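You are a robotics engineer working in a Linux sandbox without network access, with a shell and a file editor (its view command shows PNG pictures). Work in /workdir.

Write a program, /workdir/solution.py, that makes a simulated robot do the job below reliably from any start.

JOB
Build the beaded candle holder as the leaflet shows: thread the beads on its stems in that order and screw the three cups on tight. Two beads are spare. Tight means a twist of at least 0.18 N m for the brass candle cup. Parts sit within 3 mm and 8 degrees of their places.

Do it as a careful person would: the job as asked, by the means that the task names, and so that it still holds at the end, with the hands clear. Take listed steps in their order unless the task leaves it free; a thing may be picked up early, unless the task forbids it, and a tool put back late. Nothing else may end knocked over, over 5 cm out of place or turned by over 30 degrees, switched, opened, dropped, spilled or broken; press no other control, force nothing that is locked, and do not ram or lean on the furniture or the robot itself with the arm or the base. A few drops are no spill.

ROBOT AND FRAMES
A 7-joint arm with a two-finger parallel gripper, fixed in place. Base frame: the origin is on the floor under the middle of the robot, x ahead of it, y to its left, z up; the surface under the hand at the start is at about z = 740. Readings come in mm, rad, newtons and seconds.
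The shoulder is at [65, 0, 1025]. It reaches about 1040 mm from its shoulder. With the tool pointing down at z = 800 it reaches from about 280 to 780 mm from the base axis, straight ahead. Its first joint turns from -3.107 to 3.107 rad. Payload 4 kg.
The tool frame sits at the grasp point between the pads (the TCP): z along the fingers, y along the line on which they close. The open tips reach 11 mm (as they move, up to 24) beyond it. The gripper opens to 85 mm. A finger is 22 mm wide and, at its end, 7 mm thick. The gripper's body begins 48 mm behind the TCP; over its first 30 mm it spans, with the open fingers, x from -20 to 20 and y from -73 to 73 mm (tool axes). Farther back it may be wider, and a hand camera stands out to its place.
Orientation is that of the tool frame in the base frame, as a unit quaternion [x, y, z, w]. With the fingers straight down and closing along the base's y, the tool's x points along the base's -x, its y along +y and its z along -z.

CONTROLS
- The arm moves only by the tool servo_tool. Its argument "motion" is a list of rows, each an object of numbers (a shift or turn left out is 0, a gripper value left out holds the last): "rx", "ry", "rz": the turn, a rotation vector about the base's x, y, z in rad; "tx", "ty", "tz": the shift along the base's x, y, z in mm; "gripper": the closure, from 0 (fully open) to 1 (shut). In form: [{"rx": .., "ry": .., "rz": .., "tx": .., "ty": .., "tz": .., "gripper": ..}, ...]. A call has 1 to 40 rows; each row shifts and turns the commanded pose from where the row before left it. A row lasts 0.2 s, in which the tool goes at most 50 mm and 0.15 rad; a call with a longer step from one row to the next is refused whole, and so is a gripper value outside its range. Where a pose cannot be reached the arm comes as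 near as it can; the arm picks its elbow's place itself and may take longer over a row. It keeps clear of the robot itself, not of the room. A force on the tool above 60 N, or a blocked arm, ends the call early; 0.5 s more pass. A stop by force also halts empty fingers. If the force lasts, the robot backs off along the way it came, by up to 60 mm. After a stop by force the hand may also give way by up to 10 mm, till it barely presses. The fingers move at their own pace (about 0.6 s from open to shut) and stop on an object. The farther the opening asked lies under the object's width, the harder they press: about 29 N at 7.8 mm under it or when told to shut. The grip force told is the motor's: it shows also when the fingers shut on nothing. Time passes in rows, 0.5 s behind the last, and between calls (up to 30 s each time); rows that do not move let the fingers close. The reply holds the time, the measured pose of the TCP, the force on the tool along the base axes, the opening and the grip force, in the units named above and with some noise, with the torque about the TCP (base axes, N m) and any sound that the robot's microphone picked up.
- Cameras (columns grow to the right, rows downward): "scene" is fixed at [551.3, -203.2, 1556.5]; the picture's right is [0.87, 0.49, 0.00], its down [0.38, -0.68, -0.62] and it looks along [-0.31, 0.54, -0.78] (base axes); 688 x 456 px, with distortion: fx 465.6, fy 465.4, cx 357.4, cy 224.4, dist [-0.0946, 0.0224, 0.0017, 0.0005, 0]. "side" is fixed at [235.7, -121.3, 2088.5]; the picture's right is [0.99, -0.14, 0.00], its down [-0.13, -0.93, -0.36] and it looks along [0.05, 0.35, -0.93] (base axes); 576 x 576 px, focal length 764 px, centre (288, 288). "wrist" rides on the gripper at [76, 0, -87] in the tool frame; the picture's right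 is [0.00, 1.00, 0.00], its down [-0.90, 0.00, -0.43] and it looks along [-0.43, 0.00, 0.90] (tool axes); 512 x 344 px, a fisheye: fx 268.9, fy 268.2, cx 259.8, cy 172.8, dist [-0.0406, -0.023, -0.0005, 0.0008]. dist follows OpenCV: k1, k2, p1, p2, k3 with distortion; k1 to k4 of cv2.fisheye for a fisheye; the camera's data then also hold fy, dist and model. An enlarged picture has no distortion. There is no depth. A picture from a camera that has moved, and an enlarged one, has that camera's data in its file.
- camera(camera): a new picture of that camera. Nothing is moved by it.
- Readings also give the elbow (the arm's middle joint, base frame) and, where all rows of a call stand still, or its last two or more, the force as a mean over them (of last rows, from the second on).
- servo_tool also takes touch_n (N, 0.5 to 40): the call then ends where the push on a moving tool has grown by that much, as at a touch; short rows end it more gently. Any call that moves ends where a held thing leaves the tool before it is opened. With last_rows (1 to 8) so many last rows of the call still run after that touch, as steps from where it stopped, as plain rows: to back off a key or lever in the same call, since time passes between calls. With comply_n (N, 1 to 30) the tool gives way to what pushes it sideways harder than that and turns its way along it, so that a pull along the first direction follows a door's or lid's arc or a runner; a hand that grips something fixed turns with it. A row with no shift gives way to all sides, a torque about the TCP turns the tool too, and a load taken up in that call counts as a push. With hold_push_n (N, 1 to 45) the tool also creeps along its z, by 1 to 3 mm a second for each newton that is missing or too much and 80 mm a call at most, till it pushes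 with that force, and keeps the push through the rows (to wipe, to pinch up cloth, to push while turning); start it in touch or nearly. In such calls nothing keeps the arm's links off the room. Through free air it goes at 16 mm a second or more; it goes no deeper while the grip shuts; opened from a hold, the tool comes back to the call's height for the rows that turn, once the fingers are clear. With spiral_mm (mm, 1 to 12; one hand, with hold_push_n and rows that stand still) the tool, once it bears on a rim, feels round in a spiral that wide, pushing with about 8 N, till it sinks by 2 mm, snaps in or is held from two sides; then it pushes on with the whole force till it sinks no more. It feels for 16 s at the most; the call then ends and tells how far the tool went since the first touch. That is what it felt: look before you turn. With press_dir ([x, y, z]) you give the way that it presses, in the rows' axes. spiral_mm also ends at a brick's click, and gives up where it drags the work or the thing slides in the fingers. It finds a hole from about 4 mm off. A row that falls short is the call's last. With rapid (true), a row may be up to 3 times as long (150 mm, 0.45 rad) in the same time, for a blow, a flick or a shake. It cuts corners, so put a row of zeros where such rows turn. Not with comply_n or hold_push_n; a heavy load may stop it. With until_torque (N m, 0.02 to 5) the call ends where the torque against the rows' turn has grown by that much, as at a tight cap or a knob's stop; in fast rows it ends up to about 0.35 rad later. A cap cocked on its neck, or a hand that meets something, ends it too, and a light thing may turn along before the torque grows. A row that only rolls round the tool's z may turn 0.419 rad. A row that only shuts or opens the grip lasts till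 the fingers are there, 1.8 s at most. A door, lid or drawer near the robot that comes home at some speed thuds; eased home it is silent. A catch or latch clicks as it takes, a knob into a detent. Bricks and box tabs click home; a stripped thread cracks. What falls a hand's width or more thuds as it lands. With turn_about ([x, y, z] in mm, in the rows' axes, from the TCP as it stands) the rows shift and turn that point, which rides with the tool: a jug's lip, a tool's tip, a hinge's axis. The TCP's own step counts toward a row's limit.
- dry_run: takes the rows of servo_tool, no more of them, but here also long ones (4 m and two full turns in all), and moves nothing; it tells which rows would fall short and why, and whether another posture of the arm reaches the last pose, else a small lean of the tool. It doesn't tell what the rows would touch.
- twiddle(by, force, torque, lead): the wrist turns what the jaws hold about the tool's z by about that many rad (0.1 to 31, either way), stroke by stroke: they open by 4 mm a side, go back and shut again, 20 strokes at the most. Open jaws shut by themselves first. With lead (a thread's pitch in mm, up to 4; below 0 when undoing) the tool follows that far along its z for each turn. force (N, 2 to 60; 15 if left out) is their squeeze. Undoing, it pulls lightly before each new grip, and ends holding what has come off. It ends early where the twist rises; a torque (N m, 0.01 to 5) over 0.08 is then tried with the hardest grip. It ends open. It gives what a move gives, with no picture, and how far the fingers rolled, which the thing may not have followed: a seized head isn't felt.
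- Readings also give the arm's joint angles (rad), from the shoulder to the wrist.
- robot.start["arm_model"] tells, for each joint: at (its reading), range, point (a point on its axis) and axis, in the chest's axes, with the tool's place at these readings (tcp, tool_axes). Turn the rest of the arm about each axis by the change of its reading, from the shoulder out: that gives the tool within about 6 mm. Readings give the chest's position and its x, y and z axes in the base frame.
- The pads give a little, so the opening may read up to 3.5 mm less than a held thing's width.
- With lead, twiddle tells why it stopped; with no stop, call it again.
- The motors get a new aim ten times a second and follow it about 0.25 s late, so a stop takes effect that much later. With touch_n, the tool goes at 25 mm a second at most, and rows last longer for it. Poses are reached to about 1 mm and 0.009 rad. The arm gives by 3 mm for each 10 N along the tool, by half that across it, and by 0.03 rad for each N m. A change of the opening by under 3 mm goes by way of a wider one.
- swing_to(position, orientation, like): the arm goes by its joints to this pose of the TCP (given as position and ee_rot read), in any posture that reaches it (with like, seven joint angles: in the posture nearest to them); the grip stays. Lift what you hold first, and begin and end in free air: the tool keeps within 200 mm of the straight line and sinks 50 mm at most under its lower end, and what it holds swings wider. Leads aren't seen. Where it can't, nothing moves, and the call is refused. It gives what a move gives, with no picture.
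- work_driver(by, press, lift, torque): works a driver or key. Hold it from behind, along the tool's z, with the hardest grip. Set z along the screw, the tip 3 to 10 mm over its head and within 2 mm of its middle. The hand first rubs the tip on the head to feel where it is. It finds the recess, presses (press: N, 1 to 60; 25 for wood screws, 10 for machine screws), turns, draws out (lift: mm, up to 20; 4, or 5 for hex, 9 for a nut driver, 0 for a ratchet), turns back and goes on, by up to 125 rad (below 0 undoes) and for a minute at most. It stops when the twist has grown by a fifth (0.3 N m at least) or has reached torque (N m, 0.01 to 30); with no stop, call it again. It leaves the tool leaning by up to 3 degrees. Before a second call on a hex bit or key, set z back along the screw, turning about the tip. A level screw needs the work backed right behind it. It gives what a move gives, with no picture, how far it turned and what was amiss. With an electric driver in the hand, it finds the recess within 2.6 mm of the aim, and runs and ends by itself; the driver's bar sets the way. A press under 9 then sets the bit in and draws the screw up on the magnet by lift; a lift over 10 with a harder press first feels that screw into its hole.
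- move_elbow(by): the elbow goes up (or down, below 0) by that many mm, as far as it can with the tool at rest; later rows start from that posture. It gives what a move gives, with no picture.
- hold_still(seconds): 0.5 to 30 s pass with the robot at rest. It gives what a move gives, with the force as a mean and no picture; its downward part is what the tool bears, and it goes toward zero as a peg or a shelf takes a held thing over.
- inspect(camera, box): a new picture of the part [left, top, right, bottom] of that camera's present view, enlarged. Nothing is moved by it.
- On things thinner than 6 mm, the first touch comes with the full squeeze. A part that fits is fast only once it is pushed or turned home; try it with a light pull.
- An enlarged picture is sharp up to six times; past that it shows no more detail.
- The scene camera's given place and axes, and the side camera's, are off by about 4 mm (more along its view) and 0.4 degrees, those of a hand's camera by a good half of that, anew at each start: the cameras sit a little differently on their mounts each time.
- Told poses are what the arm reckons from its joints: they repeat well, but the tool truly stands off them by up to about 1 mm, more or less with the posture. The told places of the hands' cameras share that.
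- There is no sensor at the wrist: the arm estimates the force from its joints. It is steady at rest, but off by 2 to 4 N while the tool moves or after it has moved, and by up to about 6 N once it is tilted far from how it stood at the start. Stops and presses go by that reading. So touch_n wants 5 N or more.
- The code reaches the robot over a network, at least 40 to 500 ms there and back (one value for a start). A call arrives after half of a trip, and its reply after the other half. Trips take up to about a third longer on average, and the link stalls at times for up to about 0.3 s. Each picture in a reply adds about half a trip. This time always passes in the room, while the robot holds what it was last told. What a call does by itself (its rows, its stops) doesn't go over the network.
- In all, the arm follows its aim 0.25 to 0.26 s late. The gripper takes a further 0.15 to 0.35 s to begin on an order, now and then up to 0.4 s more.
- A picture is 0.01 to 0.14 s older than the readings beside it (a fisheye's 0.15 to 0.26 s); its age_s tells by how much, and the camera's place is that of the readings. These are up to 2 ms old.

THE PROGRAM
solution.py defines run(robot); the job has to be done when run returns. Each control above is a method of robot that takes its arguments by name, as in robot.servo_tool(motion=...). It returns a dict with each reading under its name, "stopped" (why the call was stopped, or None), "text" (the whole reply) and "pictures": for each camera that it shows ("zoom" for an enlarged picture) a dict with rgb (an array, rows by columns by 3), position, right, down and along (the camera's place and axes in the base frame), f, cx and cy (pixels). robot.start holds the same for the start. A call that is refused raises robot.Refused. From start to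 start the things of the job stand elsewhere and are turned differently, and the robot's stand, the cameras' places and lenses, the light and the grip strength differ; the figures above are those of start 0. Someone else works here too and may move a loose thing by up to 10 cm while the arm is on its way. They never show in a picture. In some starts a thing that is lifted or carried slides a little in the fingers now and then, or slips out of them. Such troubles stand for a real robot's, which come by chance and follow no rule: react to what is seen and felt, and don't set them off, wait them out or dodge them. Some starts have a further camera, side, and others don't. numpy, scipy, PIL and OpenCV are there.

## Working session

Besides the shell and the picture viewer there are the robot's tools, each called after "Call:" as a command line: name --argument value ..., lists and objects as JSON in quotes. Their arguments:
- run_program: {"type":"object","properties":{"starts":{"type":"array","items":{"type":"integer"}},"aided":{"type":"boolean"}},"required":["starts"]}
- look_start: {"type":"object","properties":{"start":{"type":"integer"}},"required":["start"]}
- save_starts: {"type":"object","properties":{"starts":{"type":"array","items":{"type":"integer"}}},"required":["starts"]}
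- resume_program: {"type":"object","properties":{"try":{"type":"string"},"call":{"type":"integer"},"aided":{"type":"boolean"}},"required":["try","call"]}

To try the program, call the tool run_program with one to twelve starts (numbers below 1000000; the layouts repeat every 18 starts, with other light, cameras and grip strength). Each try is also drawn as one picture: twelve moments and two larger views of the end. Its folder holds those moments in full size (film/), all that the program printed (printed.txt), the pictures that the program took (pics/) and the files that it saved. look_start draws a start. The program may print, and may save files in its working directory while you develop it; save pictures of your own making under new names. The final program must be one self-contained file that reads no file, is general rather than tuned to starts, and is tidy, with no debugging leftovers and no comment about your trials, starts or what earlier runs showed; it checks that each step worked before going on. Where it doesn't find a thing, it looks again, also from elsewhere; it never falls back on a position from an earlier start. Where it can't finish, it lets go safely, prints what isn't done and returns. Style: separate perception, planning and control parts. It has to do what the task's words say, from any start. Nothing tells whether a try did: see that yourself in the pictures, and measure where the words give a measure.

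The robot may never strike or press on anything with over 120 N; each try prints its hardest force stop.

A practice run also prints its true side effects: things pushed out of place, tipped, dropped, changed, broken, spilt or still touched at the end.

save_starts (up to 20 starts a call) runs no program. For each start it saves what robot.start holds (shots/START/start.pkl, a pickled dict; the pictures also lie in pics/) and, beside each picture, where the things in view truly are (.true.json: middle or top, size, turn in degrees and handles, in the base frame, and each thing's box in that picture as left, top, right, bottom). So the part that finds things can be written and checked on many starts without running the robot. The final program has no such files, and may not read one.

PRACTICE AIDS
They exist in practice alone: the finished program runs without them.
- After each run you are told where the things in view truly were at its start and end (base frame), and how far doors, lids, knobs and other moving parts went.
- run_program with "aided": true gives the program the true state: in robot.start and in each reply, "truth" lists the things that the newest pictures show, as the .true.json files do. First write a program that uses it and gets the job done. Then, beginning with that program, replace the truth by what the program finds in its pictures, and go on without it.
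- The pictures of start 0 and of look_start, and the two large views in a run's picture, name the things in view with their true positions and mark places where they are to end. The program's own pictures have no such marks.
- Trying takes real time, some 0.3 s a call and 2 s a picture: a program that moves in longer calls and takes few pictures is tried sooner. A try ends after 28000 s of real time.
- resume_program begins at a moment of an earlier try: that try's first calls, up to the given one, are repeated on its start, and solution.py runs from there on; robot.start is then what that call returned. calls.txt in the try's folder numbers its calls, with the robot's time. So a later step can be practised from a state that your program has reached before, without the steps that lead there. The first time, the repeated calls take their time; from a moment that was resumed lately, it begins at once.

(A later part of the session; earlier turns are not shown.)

```bash
cd /workdir; wc -l src/*; cat src/80_job.py
```

```text
    81 src/10_geometry.py
   259 src/20_kit.py
    61 src/25_hand.py
   248 src/30_view.py
   130 src/35_fixtures.py
   337 src/40_parts.py
    56 src/50_arm_model.py
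   387 src/55_planner.py
   202 src/70_control.py
   584 src/80_job.py
  2345 total


# ======================================================================================
# The job
# ======================================================================================

class Job:
    """Builds the holder part by part, and looks again after anything unexpected."""
    ATTEMPTS = 18
    CATCH_TURN = 2.5 * np.pi
    STUCK_GAP = 9.0
    # The hand's swivel and tilt in degrees, and how far it stands aside.
    CALIBRATION_STANCES = [(0, 0, 0), (-70, 0, 0), (-75, 28, 0), (0, 0, 80), (0, 0, -80), (70, 0, 0), (75, 28, 0),
                           (40, 10, 80), (40, 10, -80), (-40, 10, 80), (-40, 10, -80), (-100, 10, 0), (100, 10, 0)]

    def __init__(self, robot):
        self.arm, self.bench = Arm(robot), Bench()
        self.planner = Planner(self.arm.reach, self.bench, self.arm.mount.p)
        self.held, self.calibrated = None, False
        self.turned, self.tight = [0.0] * 3, set()

    def travel(self, goal, opening=None):
        arm = self.arm
        path = self.planner.route(arm.command, goal, max(arm.opening, opening or 0), self.held)
        if path is None:
            raise Trouble("there is no free way")
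        arm.go(*path, opening=opening, rest=1)
        arm.raise_elbow()

    def visit(self, poses):
        """Go to the first of the poses that can be reached. Returns whether there was one."""
        self.untwist()
        for pose in itertools.islice(poses, 3):
            with contextlib.suppress(Trouble):
                self.travel(pose)
                return True
            print('   visit failed')
        return False

    def untwist(self):
        """If the arm has wound itself up, go into free air and swing it back into its plain posture there.

        Where that swing is too wide, it is made with the tool leaning outward and the wrist nearly straight.
        """
        arm = self.arm
        for radius, height, tilt in ((470, 380, 0), (680, 440, 60)):
            if not arm.is_twisted():
                return
            lookout = self.planner.lookout(arm.reach.bearing(arm.pose.p), radius, height, deg(tilt))
            with contextlib.suppress(Trouble):
                self.travel(lookout)
            print('   untwist',arm.reply['joint angles'])
            if arm.pose.p[2] > self.bench.level + 300:
                arm.unwind(lookout)

    def stand_back(self):
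        """Take the hand well clear of the work."""
        bearing = self.arm.reach.bearing(self.arm.pose.p)
        self.visit(self.planner.lookout(bearing, radius, 320) for radius in (430, 480, 530))

    # ---- Taking stock ----

    def holder_sightings(self):
        """Places of the holder and the leaflet's board as seen from high above, led by the room's camera."""
        arm, planner = self.arm, self.planner
        room = arm.look_at_room()
        leads = [(score, pose) for score, pose in holder_candidates(room, np.zeros(2), 900, 6) if score > 0.4]
        bearings = [arm.reach.bearing(pose.p) for _, pose in leads[:1]]
        bearings += list(arm.reach.bearing(arm.pose.p) + np.radians([0, -35, -70, 35, 70]))
        for bearing, (radius, tilt) in itertools.product(bearings, [(480, 15), (560, 5)]):
            lookout = planner.lookout(bearing, radius, 350, deg(tilt))
            if not arm.unwound:
                arm.unwind(lookout)
            if not self.visit([lookout]):
                continue
            view, ranking = arm.look(), []
            for score, pose in holder_candidates(view, planner.lookout(bearing, 600, 0).p, 420, 3):
                backing = max((other for other, lead in leads if flat_distance(lead.p, pose.p) < 25), default=0.0)
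                if score + backing > 0.55:
                    board, match = find_board([room, view], Pose(np.r_[pose.p[:2], TABLE], pose.R))
                    print('holder %.2f %.2f %.2f'%(score,backing,match),pose.p)
                    ranking.append((score + backing + 2 * match if match > 0.45 else 0.0, pose, board))
            rank, holder, board = max(ranking, key=lambda entry: entry[0], default=(0.0, None, None))
            if rank > 1.7:
                yield holder, board
            room = arm.look_at_room()

    def sight_tip(self, stem, swivel, tilt=0, aside=0):
        """Look at a stem's top from one side. Returns the view and the tip's place in it, or None."""
        arm, guess, capped = self.arm, self.bench.tips[stem], "cup" in self.bench.stacks[stem]
        axes = tool_axes(arm.reach.bearing(guess) + deg(swivel), deg(tilt))
        pose = Pose(guess + UP * (80 if capped else 55) + aside * axes[:, 1], axes)
        if not (self.planner.is_free(pose, arm.opening) and self.visit([pose])):
            return None
        view = arm.look_closely(guess, 42 if capped else 22)
        fit = fit_capped_tip(view, guess, 14, self.bench.grey) if capped else fit_tip(view, guess, 12)
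        print('sight',stem,swivel,tilt,aside,fit.pose.p-guess,'%.2f'%fit.support)
        return (view, fit.pose.p) if fit.support > 0.45 else None

    def true_up_camera(self):
        """Find how the hand camera sits on its mount, from looks at the middle stem's tip from several sides."""
        bench, sightings, found = self.bench, [], None
        for count, stance in enumerate(self.CALIBRATION_STANCES, 1):
            sightings += filter(None, [self.sight_tip(1, *stance)])
            if sightings:
                bench.set_holder(Pose(np.median([seen for _, seen in sightings], axis=0), bench.holder.R))
            found = calibrate(sightings, bench.tips[1][2], 7 if count < len(self.CALIBRATION_STANCES) else 5)
            if found or count >= 6 and not sightings:
                break
        if found:
            self.arm.correction, middle = found
            print('cal',self.arm.correction.p,np.degrees(Rotation.from_matrix(self.arm.correction.R).as_rotvec()),middle)
            bench.set_holder(Pose(middle, bench.holder.R))
            self.calibrated = True

    def locate_tip(self, stem):
        """A stem's tip as two looks from different sides agree on it, or None."""
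        places = []
        for _, seen in filter(None, (self.sight_tip(stem, swivel) for swivel in (0, -50, 50, 100, -100))):
            for other in places:
                if flat_distance(seen, other) < 2:
                    return (seen + other) / 2
            places.append(seen)
        return None

    def measure_stems(self):
        """Measure the holder where it is thought to stand. Returns whether it is there."""
        tips = {}
        for stem in (1, 0, 2):
            if (tip := self.locate_tip(stem)) is not None:
                tips[stem] = tip
        pose = holder_pose(tips)
        if pose:
            print('stems',pose.p-self.bench.holder.p,'%.2f'%np.degrees(azimuth_of(pose.R[:,0])-azimuth_of(self.bench.holder.R[:,0])),list(tips))
            self.bench.set_holder(pose)
        return pose is not None

    def find_holder(self):
        if self.calibrated and self.measure_stems():
            return
        for holder, self.bench.board in self.holder_sightings():
            self.bench.set_holder(holder)
            if not self.calibrated:
                self.true_up_camera()
            if self.calibrated and self.measure_stems():
                return
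        raise Trouble("the holder is not to be seen", final=True)

    def glance(self):
        """Take a wide picture and bring the list of loose parts up to date."""
        top = TopView(self.arm.look(), self.bench, self.held)
        update_parts(self.bench, top)
        self.bench.grey = 0.8 * self.bench.grey + 0.2 * top.grey
        self.bench.note_spots(top.bare_spots())
        return top

    def look_at(self, point, distance, swivel=0):
        """Glance at a point from so far away. Returns the top view, or None if the hand can't get there."""
        turns, tilts = (swivel, 0, 60, -60), (10, 0, 22, 35, 48, -12)
        poses = self.planner.views_of(point, distance, turns, tilts, self.arm.opening, self.held)
        return self.glance() if self.visit(poses) else None

    def survey(self, sweep=0):
        """Look over the whole work area; each further sweep looks from other places. Returns the top views."""
        distance, swivel, alongs = [(340, 0, (-390, -130, 130, 390)),
                                    (300, 40, (-480, -240, 0, 240, 480)),
                                    (260, -50, (-500, -300, -100, 100, 300, 500))][sweep % 3]
        places = [(along, -150) for along in alongs] + [(along, 110) for along in alongs[::-1]]
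        if sweep:
            places += [(-130, -20), (-40, 20), (40, -20), (130, 20)]
        tops = [self.look_at(self.bench.holder.to_world([*place, 0]), distance, swivel) for place in places]
        print('survey',sorted((p.name,round(p.votes.get(p.name,0),1)) for p in self.bench.parts))
        return list(filter(None, tops))

    def measure_loose(self, part):
        """Bring a loose part's pose up to date from an enlarged picture. Returns whether it was clearly seen."""
        pose = examine_loose(self.arm.look_closely(part.pose.p, part.kind.ball + 13), part, self.bench)
        part.pose, part.detail = (part.pose, 0.0) if pose is None else (pose, CLOSE_DETAIL)
        return pose is not None

    def make_out(self, part):
        """Measure a loose part from one side after another. Returns whether it is there."""
        for swivel, tilt in ((0, 5), (0, 38), (70, 20), (-70, 20)):
            poses = (pose for distance in (180, 240) for pose in
                     self.planner.views_of(part.pose.p, distance, (swivel,), (tilt, tilt + 12), self.arm.opening))
            if self.visit(poses) and self.measure_loose(part):
                return True
        return False

    def search(self, name, sweep):
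        """Survey the table for a kind of part; if none shows plainly, look closely at what might be one."""
        tops = self.survey(sweep)
        if not any(part.name == name and part.is_sure for part in self.bench.parts):
            for part in itertools.islice(suspects(name, tops, self.bench), 5):
                if self.make_out(part):
                    part.votes[name] = 1.0
                    self.bench.parts = [other for other in self.bench.parts if closeness(other, part) > 0.8] + [part]
                    return

    # ---- Picking and putting down ----

    def push(self, part):
        """Push a part away from the stems with the shut fingers. Returns whether there was a way to."""
        arm = self.arm
        for start, end in itertools.islice(self.planner.pushes(part), 3):
            hover = start.shifted(-50 * start.axis)
            arm.grip(0.0)
            if self.visit([hover]):
                print('   push',part.name,self.bench.holder.to_local(part.pose.p),self.bench.holder.R.T@(end.p-start.p),'tilt %.0f'%np.degrees(angle_between(start.axis,-UP)),'call',arm.robot.n)
                if not arm.feel_toward(start, 5.0):
                    arm.feel_toward(end, 3.0)
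                    print('   pushed',arm.pose.p-end.p,arm.reply['stopped'])
                    part.pose = part.pose.shifted((arm.pose.p - start.p) * [1, 1, 0])
                    arm.go(start, pace=15)
                arm.go(hover, pace=15)
                part.detail, part.failures = 0.0, 0
                self.look_at(part.pose.p, 280)
                return True
        return False

    def dislodge(self, part, stem):
        """Measure a part that is hard to take, and push it if it stays so. Returns whether that promises to help."""
        if not self.make_out(part):
            self.bench.parts.remove(part)
            return False
        return part.failures < 3 and self.planner.grasp(part, stem) is not None or self.push(part)

    def choose(self, name, stem):
        """The part of that kind that is easiest to take, with its grasp."""
        for sweep in range(1, 5):
            for _ in range(5):
                parts, options = [part for part in self.bench.parts if part.name == name], []
                for part in parts:
                    if part.failures < 3 * sweep and (grasp := self.planner.grasp(part, stem)):
                        doubt = 6 * max(0.0, 0.6 - part.votes[name])
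                        options.append((grasp.cost + doubt + 2 * part.failures, len(options), part, grasp))
                if options:
                    return min(options)[2:]
                if not any(self.dislodge(part, stem) for part in parts):
                    break
            if sweep == 2:
                self.bench.parts.clear()
            if sweep < 4:
                self.search(name, sweep)
        raise Trouble(f"no {name} part is in sight and within reach", final=True)

    def approach(self, part, grasp, stem):
        """Hover over a part and measure it. Returns the grasp to take."""
        arm, bench, name = self.arm, self.bench, part.name
        for _ in range(3):
            self.travel(grasp.hover, grasp.opening)
            self.glance()
            if part not in bench.parts or part.name != name:
                self.look_at(part.pose.p, 280)
                raise Trouble(f"the {name} part is no longer where it was")
            if not self.measure_loose(part):
                raise Trouble(f"the {name} part is not clearly seen")
            grasp = self.planner.grasp(part, stem, arm.pose)
            if grasp is None:
                raise Trouble(f"the fingers find no room at the {name} part")
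            if arm.miss(grasp.hover) < 22:
                break
        self.travel(grasp.hover, grasp.opening)
        return grasp

    def take(self, part, grasp):
        arm = self.arm
        print('   grasp cost %.1f tilt %.0f swivel %.0f'%(grasp.cost,np.degrees(angle_between(grasp.pose.axis,-UP)),np.degrees(arm.reach.facing(grasp.pose)-arm.reach.bearing(grasp.pose.p))))
        if arm.feel_toward(grasp.pose, 5.0):
            if arm.miss(grasp.pose) > 7:
                arm.go(grasp.hover)
                raise Trouble(f"a finger met something beside the {part.name} part")
            arm.go(arm.pose.shifted(3 * UP))
        arm.grip(0.0)
        print('   grip',arm.opening,arm.reply['grasp_force'],arm.pose.p-grasp.pose.p)
        if not max(grasp.width - grasp.give, 6) < arm.opening < grasp.width + 4:
            arm.grip(grasp.opening)
            arm.go(grasp.hover)
            raise Trouble(f"the fingers missed the {part.name} part")
        self.bench.parts.remove(part)
        inside = end_toward(-UP, part.name, arm.pose.inverse() @ part.pose)
        width = grasp.width if abs(arm.opening - grasp.width) < 4 else arm.opening
        self.held = Part(part.name, Pose(inside.p * [1, 0, 1], inside.R), width=width)
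        arm.go(arm.command.shifted(UP * 40), pace=20, rest=1)
        self.measure_held()

    def pick(self, name, stem):
        part, grasp = self.choose(name, stem)
        try:
            self.take(part, self.approach(part, grasp, stem))
        except Trouble:
            part.failures += 1
            raise

    def measure_held(self, view=None, on_stem=False):
        """Bring the held part's pose in the fingers up to date. Returns whether it was clearly seen."""
        arm, held = self.arm, self.held
        self.check_grip()
        view = view or arm.look_closely(arm.pose.to_world(held.pose.p), held.kind.ball + 7)
        fit = examine_held(view, held, self.bench, on_stem)
        inside = end_toward(-UP, held.name, arm.pose.inverse() @ fit.pose)
        print('   held',inside.p,inside.axis,'moved %.1f %.0fdeg sup %.2f hole %.2f share %.2f'%(np.linalg.norm(inside.p-self.held.pose.p),np.degrees(angle_between(inside.axis,self.held.pose.axis)),fit.support,fit.hole,fit.share))
        seen = fit.support > 0.42 and abs(inside.p[1]) < 4
        if seen:
            held.pose = inside
        return seen

    def holds_part(self):
        """Whether the part is still between the pads. At a stem, fingers that shut further may pinch the stem."""
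        arm = self.arm
        lowest = Hand(arm.pose, arm.opening).bottoms().min()
        if any(flat_distance(tip, arm.pose.p) < 30 and lowest < tip[2] + 5 for tip in self.bench.tips):
            return abs(arm.opening - self.held.width) < 4
        return arm.opening > 7

    def check_grip(self):
        if not self.holds_part():
            raise Trouble(f"the {self.held.name} part has slipped out")

    def put_down(self, stem=1):
        """Stand the held part on a bare spot of the table, so that it can be taken anew."""
        arm, bench, held = self.arm, self.bench, self.held
        for _ in range(3):
            pose = self.planner.landing(held, arm.pose, stem)
            if pose is None:
                self.survey(held.failures)
                raise Trouble("there is no room to put the part down")
            if arm.miss(pose.shifted(UP * 50)) < 15:
                break
            self.travel(pose.shifted(UP * 50))
            self.glance()
            self.measure_held()
        self.travel(pose.shifted(UP * 50))
        arm.feel_toward(pose.shifted(UP * 6), 5.0) or arm.feel_toward(pose.shifted(UP * -3), 1.5)
        print('   put down',arm.pose.p-pose.p)
        self.check_grip()
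        bench.parts.append(Part(held.name, arm.pose @ held.pose, 1.0, {held.name: 1.0}))
        self.let_go(16)
        arm.go(arm.command.shifted(-50 * arm.command.axis), pace=20)

    def let_go(self, spread):
        self.arm.grip(max(self.arm.opening, self.held.width) + spread)
        self.held = None

    # ---- Work at the stems ----

    def line_up(self, stem):
        """Hold the part beside a stem's tip and measure both. Returns the way down, or None if there is none."""
        arm, bench, held = self.arm, self.bench, self.held
        for _ in range(4):
            plan = self.planner.threading(held, stem)
            if plan is None:
                return None
            self.travel(plan.viewing(arm.mount.p))
            before, tip = held.pose, bench.tips[stem]
            view = arm.look_closely([tip - UP * 8, arm.pose.to_world(held.pose.p)], held.kind.ball + 4)
            if not self.measure_held(view):
                raise Trouble(f"the {held.name} part is not clearly seen in the fingers")
            if angle_between(before.axis, held.pose.axis) < deg(5) and np.linalg.norm(before.p - held.pose.p) < 4:
                fit = fit_tip(view, tip, 5, [(held.kind.shape, arm.pose @ held.pose), *bench.top_part(stem)], slack=1.5)
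                print('   tip',fit.pose.p-tip,'sup %.2f share %.2f'%(fit.support,fit.share),'tilt %.0f depth %.0f'%(np.degrees(angle_between(plan.axes[:,2],-UP)),plan.depth))
                if fit.support < (0.37 if flat_distance(fit.pose.p, tip) < 1.2 else 0.45):
                    raise Trouble("the stem's tip is not clearly seen")
                bench.tips[stem] = np.r_[(tip + fit.pose.p)[:2] / 2, tip[2]]
                return Threading(swing(plan.axes @ held.pose.axis, UP) @ plan.axes, held, fit.pose.p, plan.depth)
        raise Trouble(f"the {held.name} part keeps sliding in the fingers")

    def insert(self, plan):
        """Bring the held part down over the stem, and make sure that the stem is in its hole."""
        arm, held = self.arm, self.held
        entry, enough = min(plan.depth, CUP_LEAD_IN + 2), CUP_LEAD_IN - 1.5 if held.name == "cup" else plan.depth - 2
        arm.go(plan.at(-14), plan.at(-3), pace=15, rest=1)
        for force in (7.0, 11.0, 14.0):
            touched = plan.depth_at(arm.pose) < entry - 1 and arm.feel_toward(plan.at(entry), 2.5, force)
            if not touched and plan.depth > entry:
                arm.feel_toward(plan.at(plan.depth), 5.0, force + 2)
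            self.check_grip()
            if not 1.3 < plan.depth_at(arm.pose) < enough:
                break
        self.measure_held(on_stem=True)
        pose = arm.pose @ held.pose
        depth = plan.tip[2] - pose.p[2] + held.kind.shape.height / 2
        print('   inserted depth %.1f of %.1f'%(depth,plan.depth),(pose.p-plan.tip)[:2],'lean %.1f'%np.degrees(angle_between(pose.axis,UP)),arm.reply['wrist_force'])
        askew = angle_between(pose.axis, UP) > deg(16) and depth < held.kind.shape.height
        if depth < 5 or flat_distance(pose.p, plan.tip) > 4.5 or askew:
            raise Trouble(f"the stem missed the hole of the {held.name} part")

    def catch_thread(self, stem, tip):
        """Give the held cup its first turns, gently. A hand that is off the stem's axis would drag the holder along."""
        arm = self.arm
        if angle_between(arm.pose.axis, -UP) > deg(1.2) or np.hypot(*self.held.pose.p[:2]) > 1.3:
            print('   recentre')
            arm.grip(self.held.width + 12)
            arm.follow([Pose(np.r_[tip[:2], arm.command.p[2]], swing(arm.command.axis, -UP) @ arm.command.R)], rest=1)
        self.turned[stem] = 0.0
        with contextlib.suppress(Trouble):
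            for _ in range(3):
                if self.turned[stem] < self.CATCH_TURN - 2:
                    self.turned[stem] += arm.spin(self.CATCH_TURN - self.turned[stem], 0.08)[0]

    def leave_stem(self):
        """Rise straight off a stem that stands between or just under the fingers."""
        arm = self.arm
        for tip, _ in itertools.product(self.bench.tips, range(3)):
            if flat_distance(tip, arm.pose.p) < 40 and arm.pose.p[2] < tip[2] + 60:
                arm.follow([Pose(np.r_[arm.command.p[:2], tip[2] + 66], arm.command.R)], pace=20)

    def gap_under(self, stem, sides):
        """How far above its seat the last part of a stack sits, or None if it is not to be seen there."""
        arm, bench = self.arm, self.bench
        tip, ball, gaps = bench.tips[stem], KINDS[bench.stacks[stem][-1]].ball, []
        poses = [Pose(tip + UP * 66, tool_axes(arm.reach.bearing(tip) + deg(swivel), deg(tilt)))
                 for swivel, tilt in ((0, 0), (-60, 0), (60, 0), (-110, 10), (110, 10), (25, 15))]
        for pose in sorted(filter(self.planner.is_free, poses), key=arm.miss)[:sides]:
            if self.visit([pose]):
                gap = examine_stack(arm.look_closely([bench.seat(stem).p, tip], ball + 4), stem, bench)
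                gaps += [] if gap is None else [gap]
                if gaps and abs(gaps[-1]) < 6:
                    break
        return min(gaps, key=abs, default=None)

    def ease_down(self, name, stem, gap):
        """Take a part that hangs above a stack, and draw it down as far as the hand may go."""
        arm, bench, kind = self.arm, self.bench, KINDS[name]
        inside = Pose(UP * (Hand.tip(kind.width) - 10 + kind.hold), turn([np.pi, 0, 0]))
        plan = self.planner.threading(Part(name, inside, width=kind.width), stem)
        depth = bench.tips[stem][2] - bench.stack_top(stem) - gap
        if plan and depth < plan.depth and self.visit([plan.at(-45)]):
            arm.grip(kind.width + 14)
            if not arm.feel_toward(plan.at(depth), 5.0):
                arm.grip(0.0)
                arm.follow([plan.at(plan.depth)], pace=2.5, rest=1, touch_n=8.0)
                arm.grip(kind.width + 14)
            self.leave_stem()

    def finds_stray(self, name):
        """Whether a part of that kind lies on the table that was not there before."""
        known = list(self.bench.parts)
        self.survey()
        return any(part.name == name and part.is_sure and part not in known for part in self.bench.parts)

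    def settle(self, name, stem, threaded):
        """Whether a part that left the fingers at a stem now rests on its stack. If so, it is noted there."""
        stack, drift = self.bench.stacks[stem], flat_distance(self.arm.pose.p, self.bench.tips[stem])
        stack.append(name)
        self.leave_stem()
        gap = None if threaded and name == "cup" and drift > 2.5 else self.gap_under(stem, 2)
        if gap is None:
            self.find_holder()
            gap = self.gap_under(stem, 4)
        if gap is not None and gap > self.STUCK_GAP:
            print('   STUCK',gap)
            self.ease_down(stack.pop(), stem, gap)
            stack.append(name)
            if (self.gap_under(stem, 5) or 0.0) > self.STUCK_GAP:
                raise Trouble(f"the {stack.pop()} part hangs high on its stem", final=True)
        print('  settled',name,stem,gap,'t',self.arm.reply['time'])
        if gap is None and (not threaded or self.finds_stray(name)):
            stack.pop()
            return False
        return True

    def recover(self, stem):
        """Get clear after a mishap. Returns whether the held part was lost close to the stem."""
        arm = self.arm
        arm.pause()
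        place, lost = arm.pose.p, self.held is not None and not self.holds_part()
        if lost:
            self.let_go(14)
        elif self.held:
            self.held.failures += 1
        self.leave_stem()
        if lost:
            self.look_at(np.r_[place[:2], self.bench.level], 330)
        elif self.held and self.held.failures > 3:
            self.stand_back()
        return lost and flat_distance(place, self.bench.tips[stem]) < 60

    def mount(self, name, stem):
        """Get a part of that kind onto a stem."""
        for _ in range(self.ATTEMPTS):
            threaded = False
            try:
                self.untwist()
                if self.held is None:
                    self.pick(name, stem)
                stalled = self.held.failures >= 3
                plan = None if stalled else self.line_up(stem)
                if plan is None:
                    self.put_down(stem)
                    if stalled:
                        self.find_holder()
                    continue
                self.insert(plan)
                if name == "cup":
                    self.catch_thread(stem, plan.tip)
                self.let_go(14)
                threaded = True
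            except Trouble as trouble:
                if trouble.final:
                    raise
                print(f"Looking again: {trouble}.")
                if not self.recover(stem):
                    continue
            if self.settle(name, stem, threaded):
                return
        raise Trouble(f"the {name} part does not go on its stem")

    def screw_down(self, stem, may_undo):
        """Run a cup down its thread by the dish and wrench it. Returns the twist that it is left with.

        A cup that binds long before the thread's end sits askew, and is backed off if that is allowed.
        """
        arm, grasp = self.arm, self.planner.dish_grasp(stem)
        self.travel(grasp.hover, grasp.opening)
        if arm.feel_toward(grasp.pose, 5.0):
            raise Trouble("a finger met the cup")
        for _ in range(3):
            rolled, rose = arm.spin(4 * np.pi, 0.25)
            self.turned[stem] += rolled
            if rose:
                break
        if may_undo and self.turned[stem] < 0.7 * THREAD_TURN:
            self.turned[stem] += arm.spin(-self.turned[stem], 0.7)[0]
            return 0.0
        twist = arm.wrench(TIGHT + 0.12)
        print('   twist %.2f turned %.1f'%(twist,self.turned[stem]))
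        return twist

    def tighten(self, stem):
        """Screw a cup tight, and measure the holder afterwards, since the twist may have shifted it."""
        for attempt in range(5):
            with contextlib.suppress(Trouble):
                if (twist := self.screw_down(stem, may_undo=attempt < 2)) > TIGHT + 0.04:
                    self.tight.add(stem)
                    print(f"The {STEM_NAMES[stem]} cup is tightened to {twist:.2f} N m.")
            self.leave_stem()
            self.find_holder()
            if stem in self.tight:
                return

    # ---- The whole ----

    def build(self):
        self.find_holder()
        self.survey()
        for step, stem in itertools.product(STEPS, (0, 2, 1)):
            if step[stem]:
                print('==',step[stem],stem,'call',self.arm.robot.n)
                self.mount(step[stem], stem)
            if step[stem] == "cup":
                self.tighten(stem)

    def withdraw(self):
        """Put down what is still held, and take the hand well clear of the work."""
        for _ in range(6):
            self.leave_stem()
            self.stand_back()
            if self.held is None or not self.holds_part():
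                return
            self.held.failures += 1
            with contextlib.suppress(Trouble):
                self.put_down()

    def left_to_do(self):
        lines = []
        for stem, side in enumerate(STEM_NAMES):
            missing = [step[stem] for step in STEPS if step[stem]][len(self.bench.stacks[stem]):]
            if missing:
                lines.append(f"the {side} stem lacks: {', '.join(missing)}")
            elif stem not in self.tight:
                lines.append(f"the {side} cup is not known to be tight")
        return lines


def run(robot):
    job = Job(robot)
    try:
        job.build()
    except Trouble as trouble:
        print(f"Cannot go on: {trouble}.")
    job.withdraw()
    left = job.left_to_do()
    print(f"Not done: {'; '.join(left)}." if left else "The candle holder is built and its cups are tight.")
```

View /workdir/runs/057_start131/film.png

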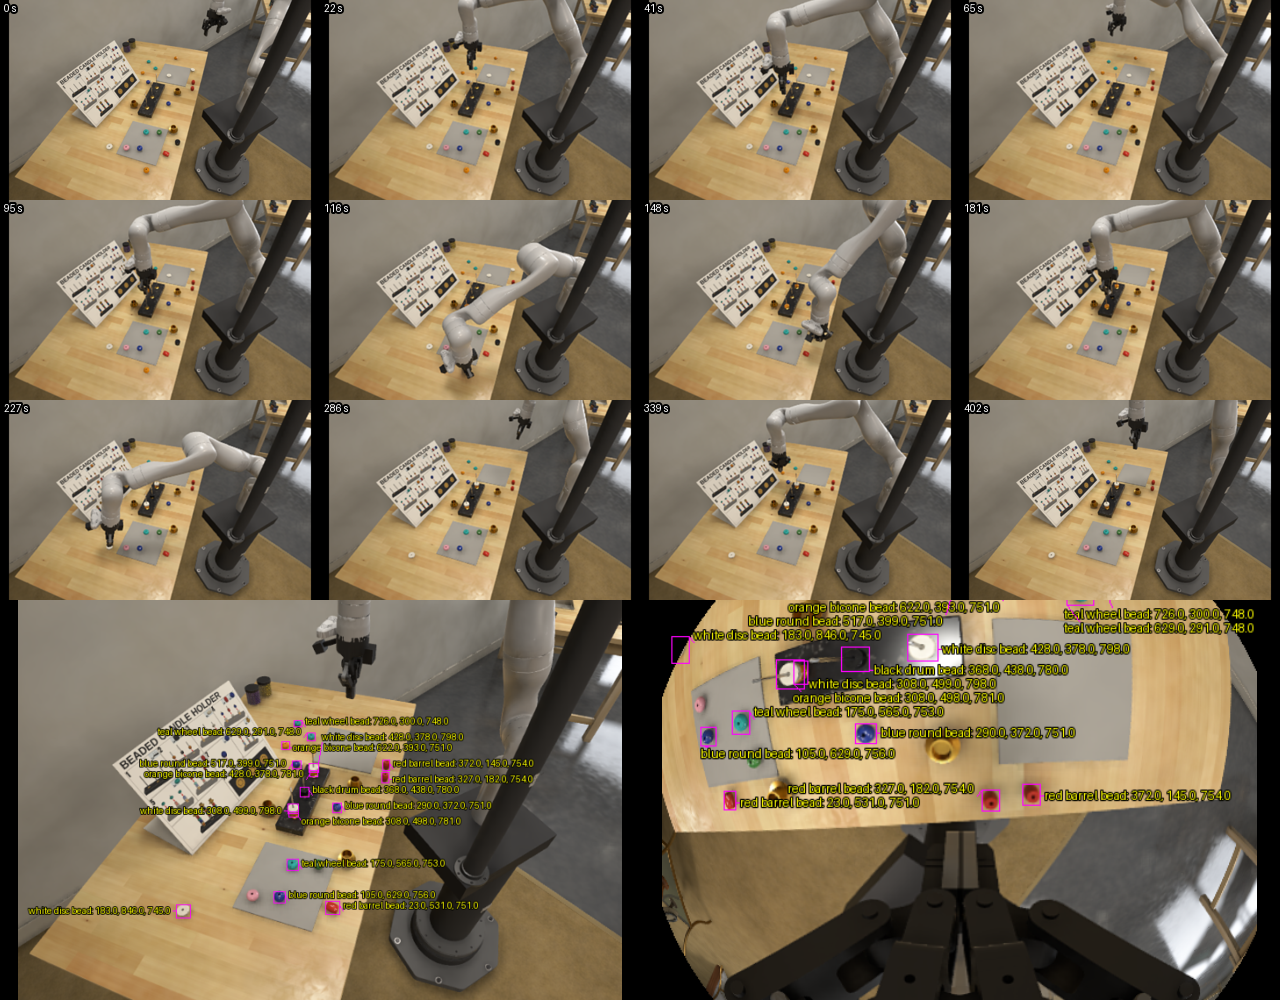

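```bash
cd /workdir; sed -n 125,210p runs/057_start131/calls.txt | tr '\n' ';'; echo; ls runs/057_start131/pics | grep png | tr '\n' ' '; ls runs/057_start131/film
```

```text
125 206.7 s servo_tool;126 206.8 s inspect;127 209.8 s servo_tool;128 209.9 s inspect;129 212.1 s servo_tool;130 214.5 s servo_tool;131 217.5 s servo_tool;132 217.6 s inspect;133 218.9 s servo_tool;134 220.9 s servo_tool;135 222.3 s servo_tool;136 222.4 s inspect;137 226.7 s servo_tool;138 226.8 s camera;139 227.2 s inspect;140 228.4 s servo_tool;141 231.6 s servo_tool;142 233.0 s servo_tool;143 234.4 s servo_tool;144 235.6 s servo_tool;145 236.7 s hold_still;146 239.2 s servo_tool;147 239.3 s camera;148 239.7 s inspect;149 241.4 s hold_still;150 244.8 s servo_tool;151 244.9 s camera;152 247.7 s servo_tool;153 247.8 s camera;154 249.3 s hold_still;155 251.3 s servo_tool;156 251.4 s inspect;157 254.0 s servo_tool;158 257.4 s servo_tool;159 260.6 s servo_tool;160 263.6 s servo_tool;161 265.1 s servo_tool;162 267.0 s servo_tool;163 270.4 s servo_tool;164 270.5 s camera;165 274.1 s servo_tool;166 274.2 s camera;167 277.1 s servo_tool;168 277.2 s camera;169 280.1 s servo_tool;170 280.2 s camera;171 283.2 s servo_tool;172 283.3 s camera;173 286.2 s servo_tool;174 286.3 s camera;175 289.0 s servo_tool;176 289.1 s camera;177 292.1 s servo_tool;178 292.2 s camera;179 295.1 s servo_tool;180 295.2 s camera;181 298.1 s servo_tool;182 298.2 s camera;183 300.9 s servo_tool;184 301.0 s camera;185 304.1 s servo_tool;186 304.2 s camera;187 306.5 s servo_tool;188 306.6 s camera;189 309.3 s servo_tool;190 309.4 s camera;191 311.7 s servo_tool;192 311.8 s camera;193 316.7 s servo_tool;194 316.8 s camera;195 320.1 s servo_tool;196 320.2 s camera;197 322.8 s servo_tool;198 322.9 s camera;199 325.5 s servo_tool;200 325.6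 s camera;201 328.3 s servo_tool;202 328.4 s camera;203 331.0 s servo_tool;204 331.1 s camera;205 333.9 s servo_tool;206 334.1 s camera;207 336.5 s servo_tool;208 336.6 s camera;209 339.2 s servo_tool;210 339.4 s camera;
000_scene.png 000_side.png 000_wrist.png 001_scene.png 005_wrist.png 007_zoom.png 010_zoom.png 012_zoom.png 015_zoom.png 017_zoom.png 020_zoom.png 022_zoom.png 025_zoom.png 027_zoom.png 030_zoom.png 032_zoom.png 035_zoom.png 037_zoom.png 040_wrist.png 042_wrist.png 045_wrist.png 047_wrist.png 050_wrist.png 052_wrist.png 055_wrist.png 057_wrist.png 060_wrist.png 061_zoom.png 067_zoom.png 070_zoom.png 075_zoom.png 079_zoom.png 082_wrist.png 083_zoom.png 089_zoom.png 092_zoom.png 097_zoom.png 101_zoom.png 104_wrist.png 105_zoom.png 111_zoom.png 113_zoom.png 118_zoom.png 122_zoom.png 125_wrist.png 126_zoom.png 131_zoom.png 134_zoom.png 138_zoom.png 143_zoom.png 145_wrist.png 146_zoom.png 152_zoom.png 154_zoom.png 159_zoom.png 163_zoom.png 166_wrist.png 167_zoom.png 176_wrist.png 177_zoom.png 180_wrist.png 182_wrist.png 185_zoom.png 195_wrist.png 197_wrist.png 199_wrist.png 201_wrist.png 203_wrist.png 206_wrist.png 208_wrist.png 210_wrist.png 212_wrist.png 214_wrist.png 216_wrist.png 219_wrist.png 221_wrist.png 223_wrist.png 225_wrist.png 227_wrist.png 229_wrist.png 232_wrist.png 234_wrist.png 236_wrist.png 238_wrist.png 240_wrist.png 242_wrist.png 245_wrist.png 247_wrist.png 249_wrist.png 251_wrist.png 253_wrist.png 255_wrist.png 258_wrist.png 260_wrist.png 262_wrist.png 264_wrist.png 266_wrist.png 268_wrist.png 271_wrist.png 273_wrist.png 275_wrist.png 277_wrist.png 279_wrist.png 281_wrist.png 283_wrist.png 285_wrist.png 00_0s.png
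01_22s.png
02_41s.png
03_65s.png
04_95s.png
05_116s.png
06_148s.png
07_181s.png
08_227s.png
09_286s.png
10_339s.png
11_402s.png
```

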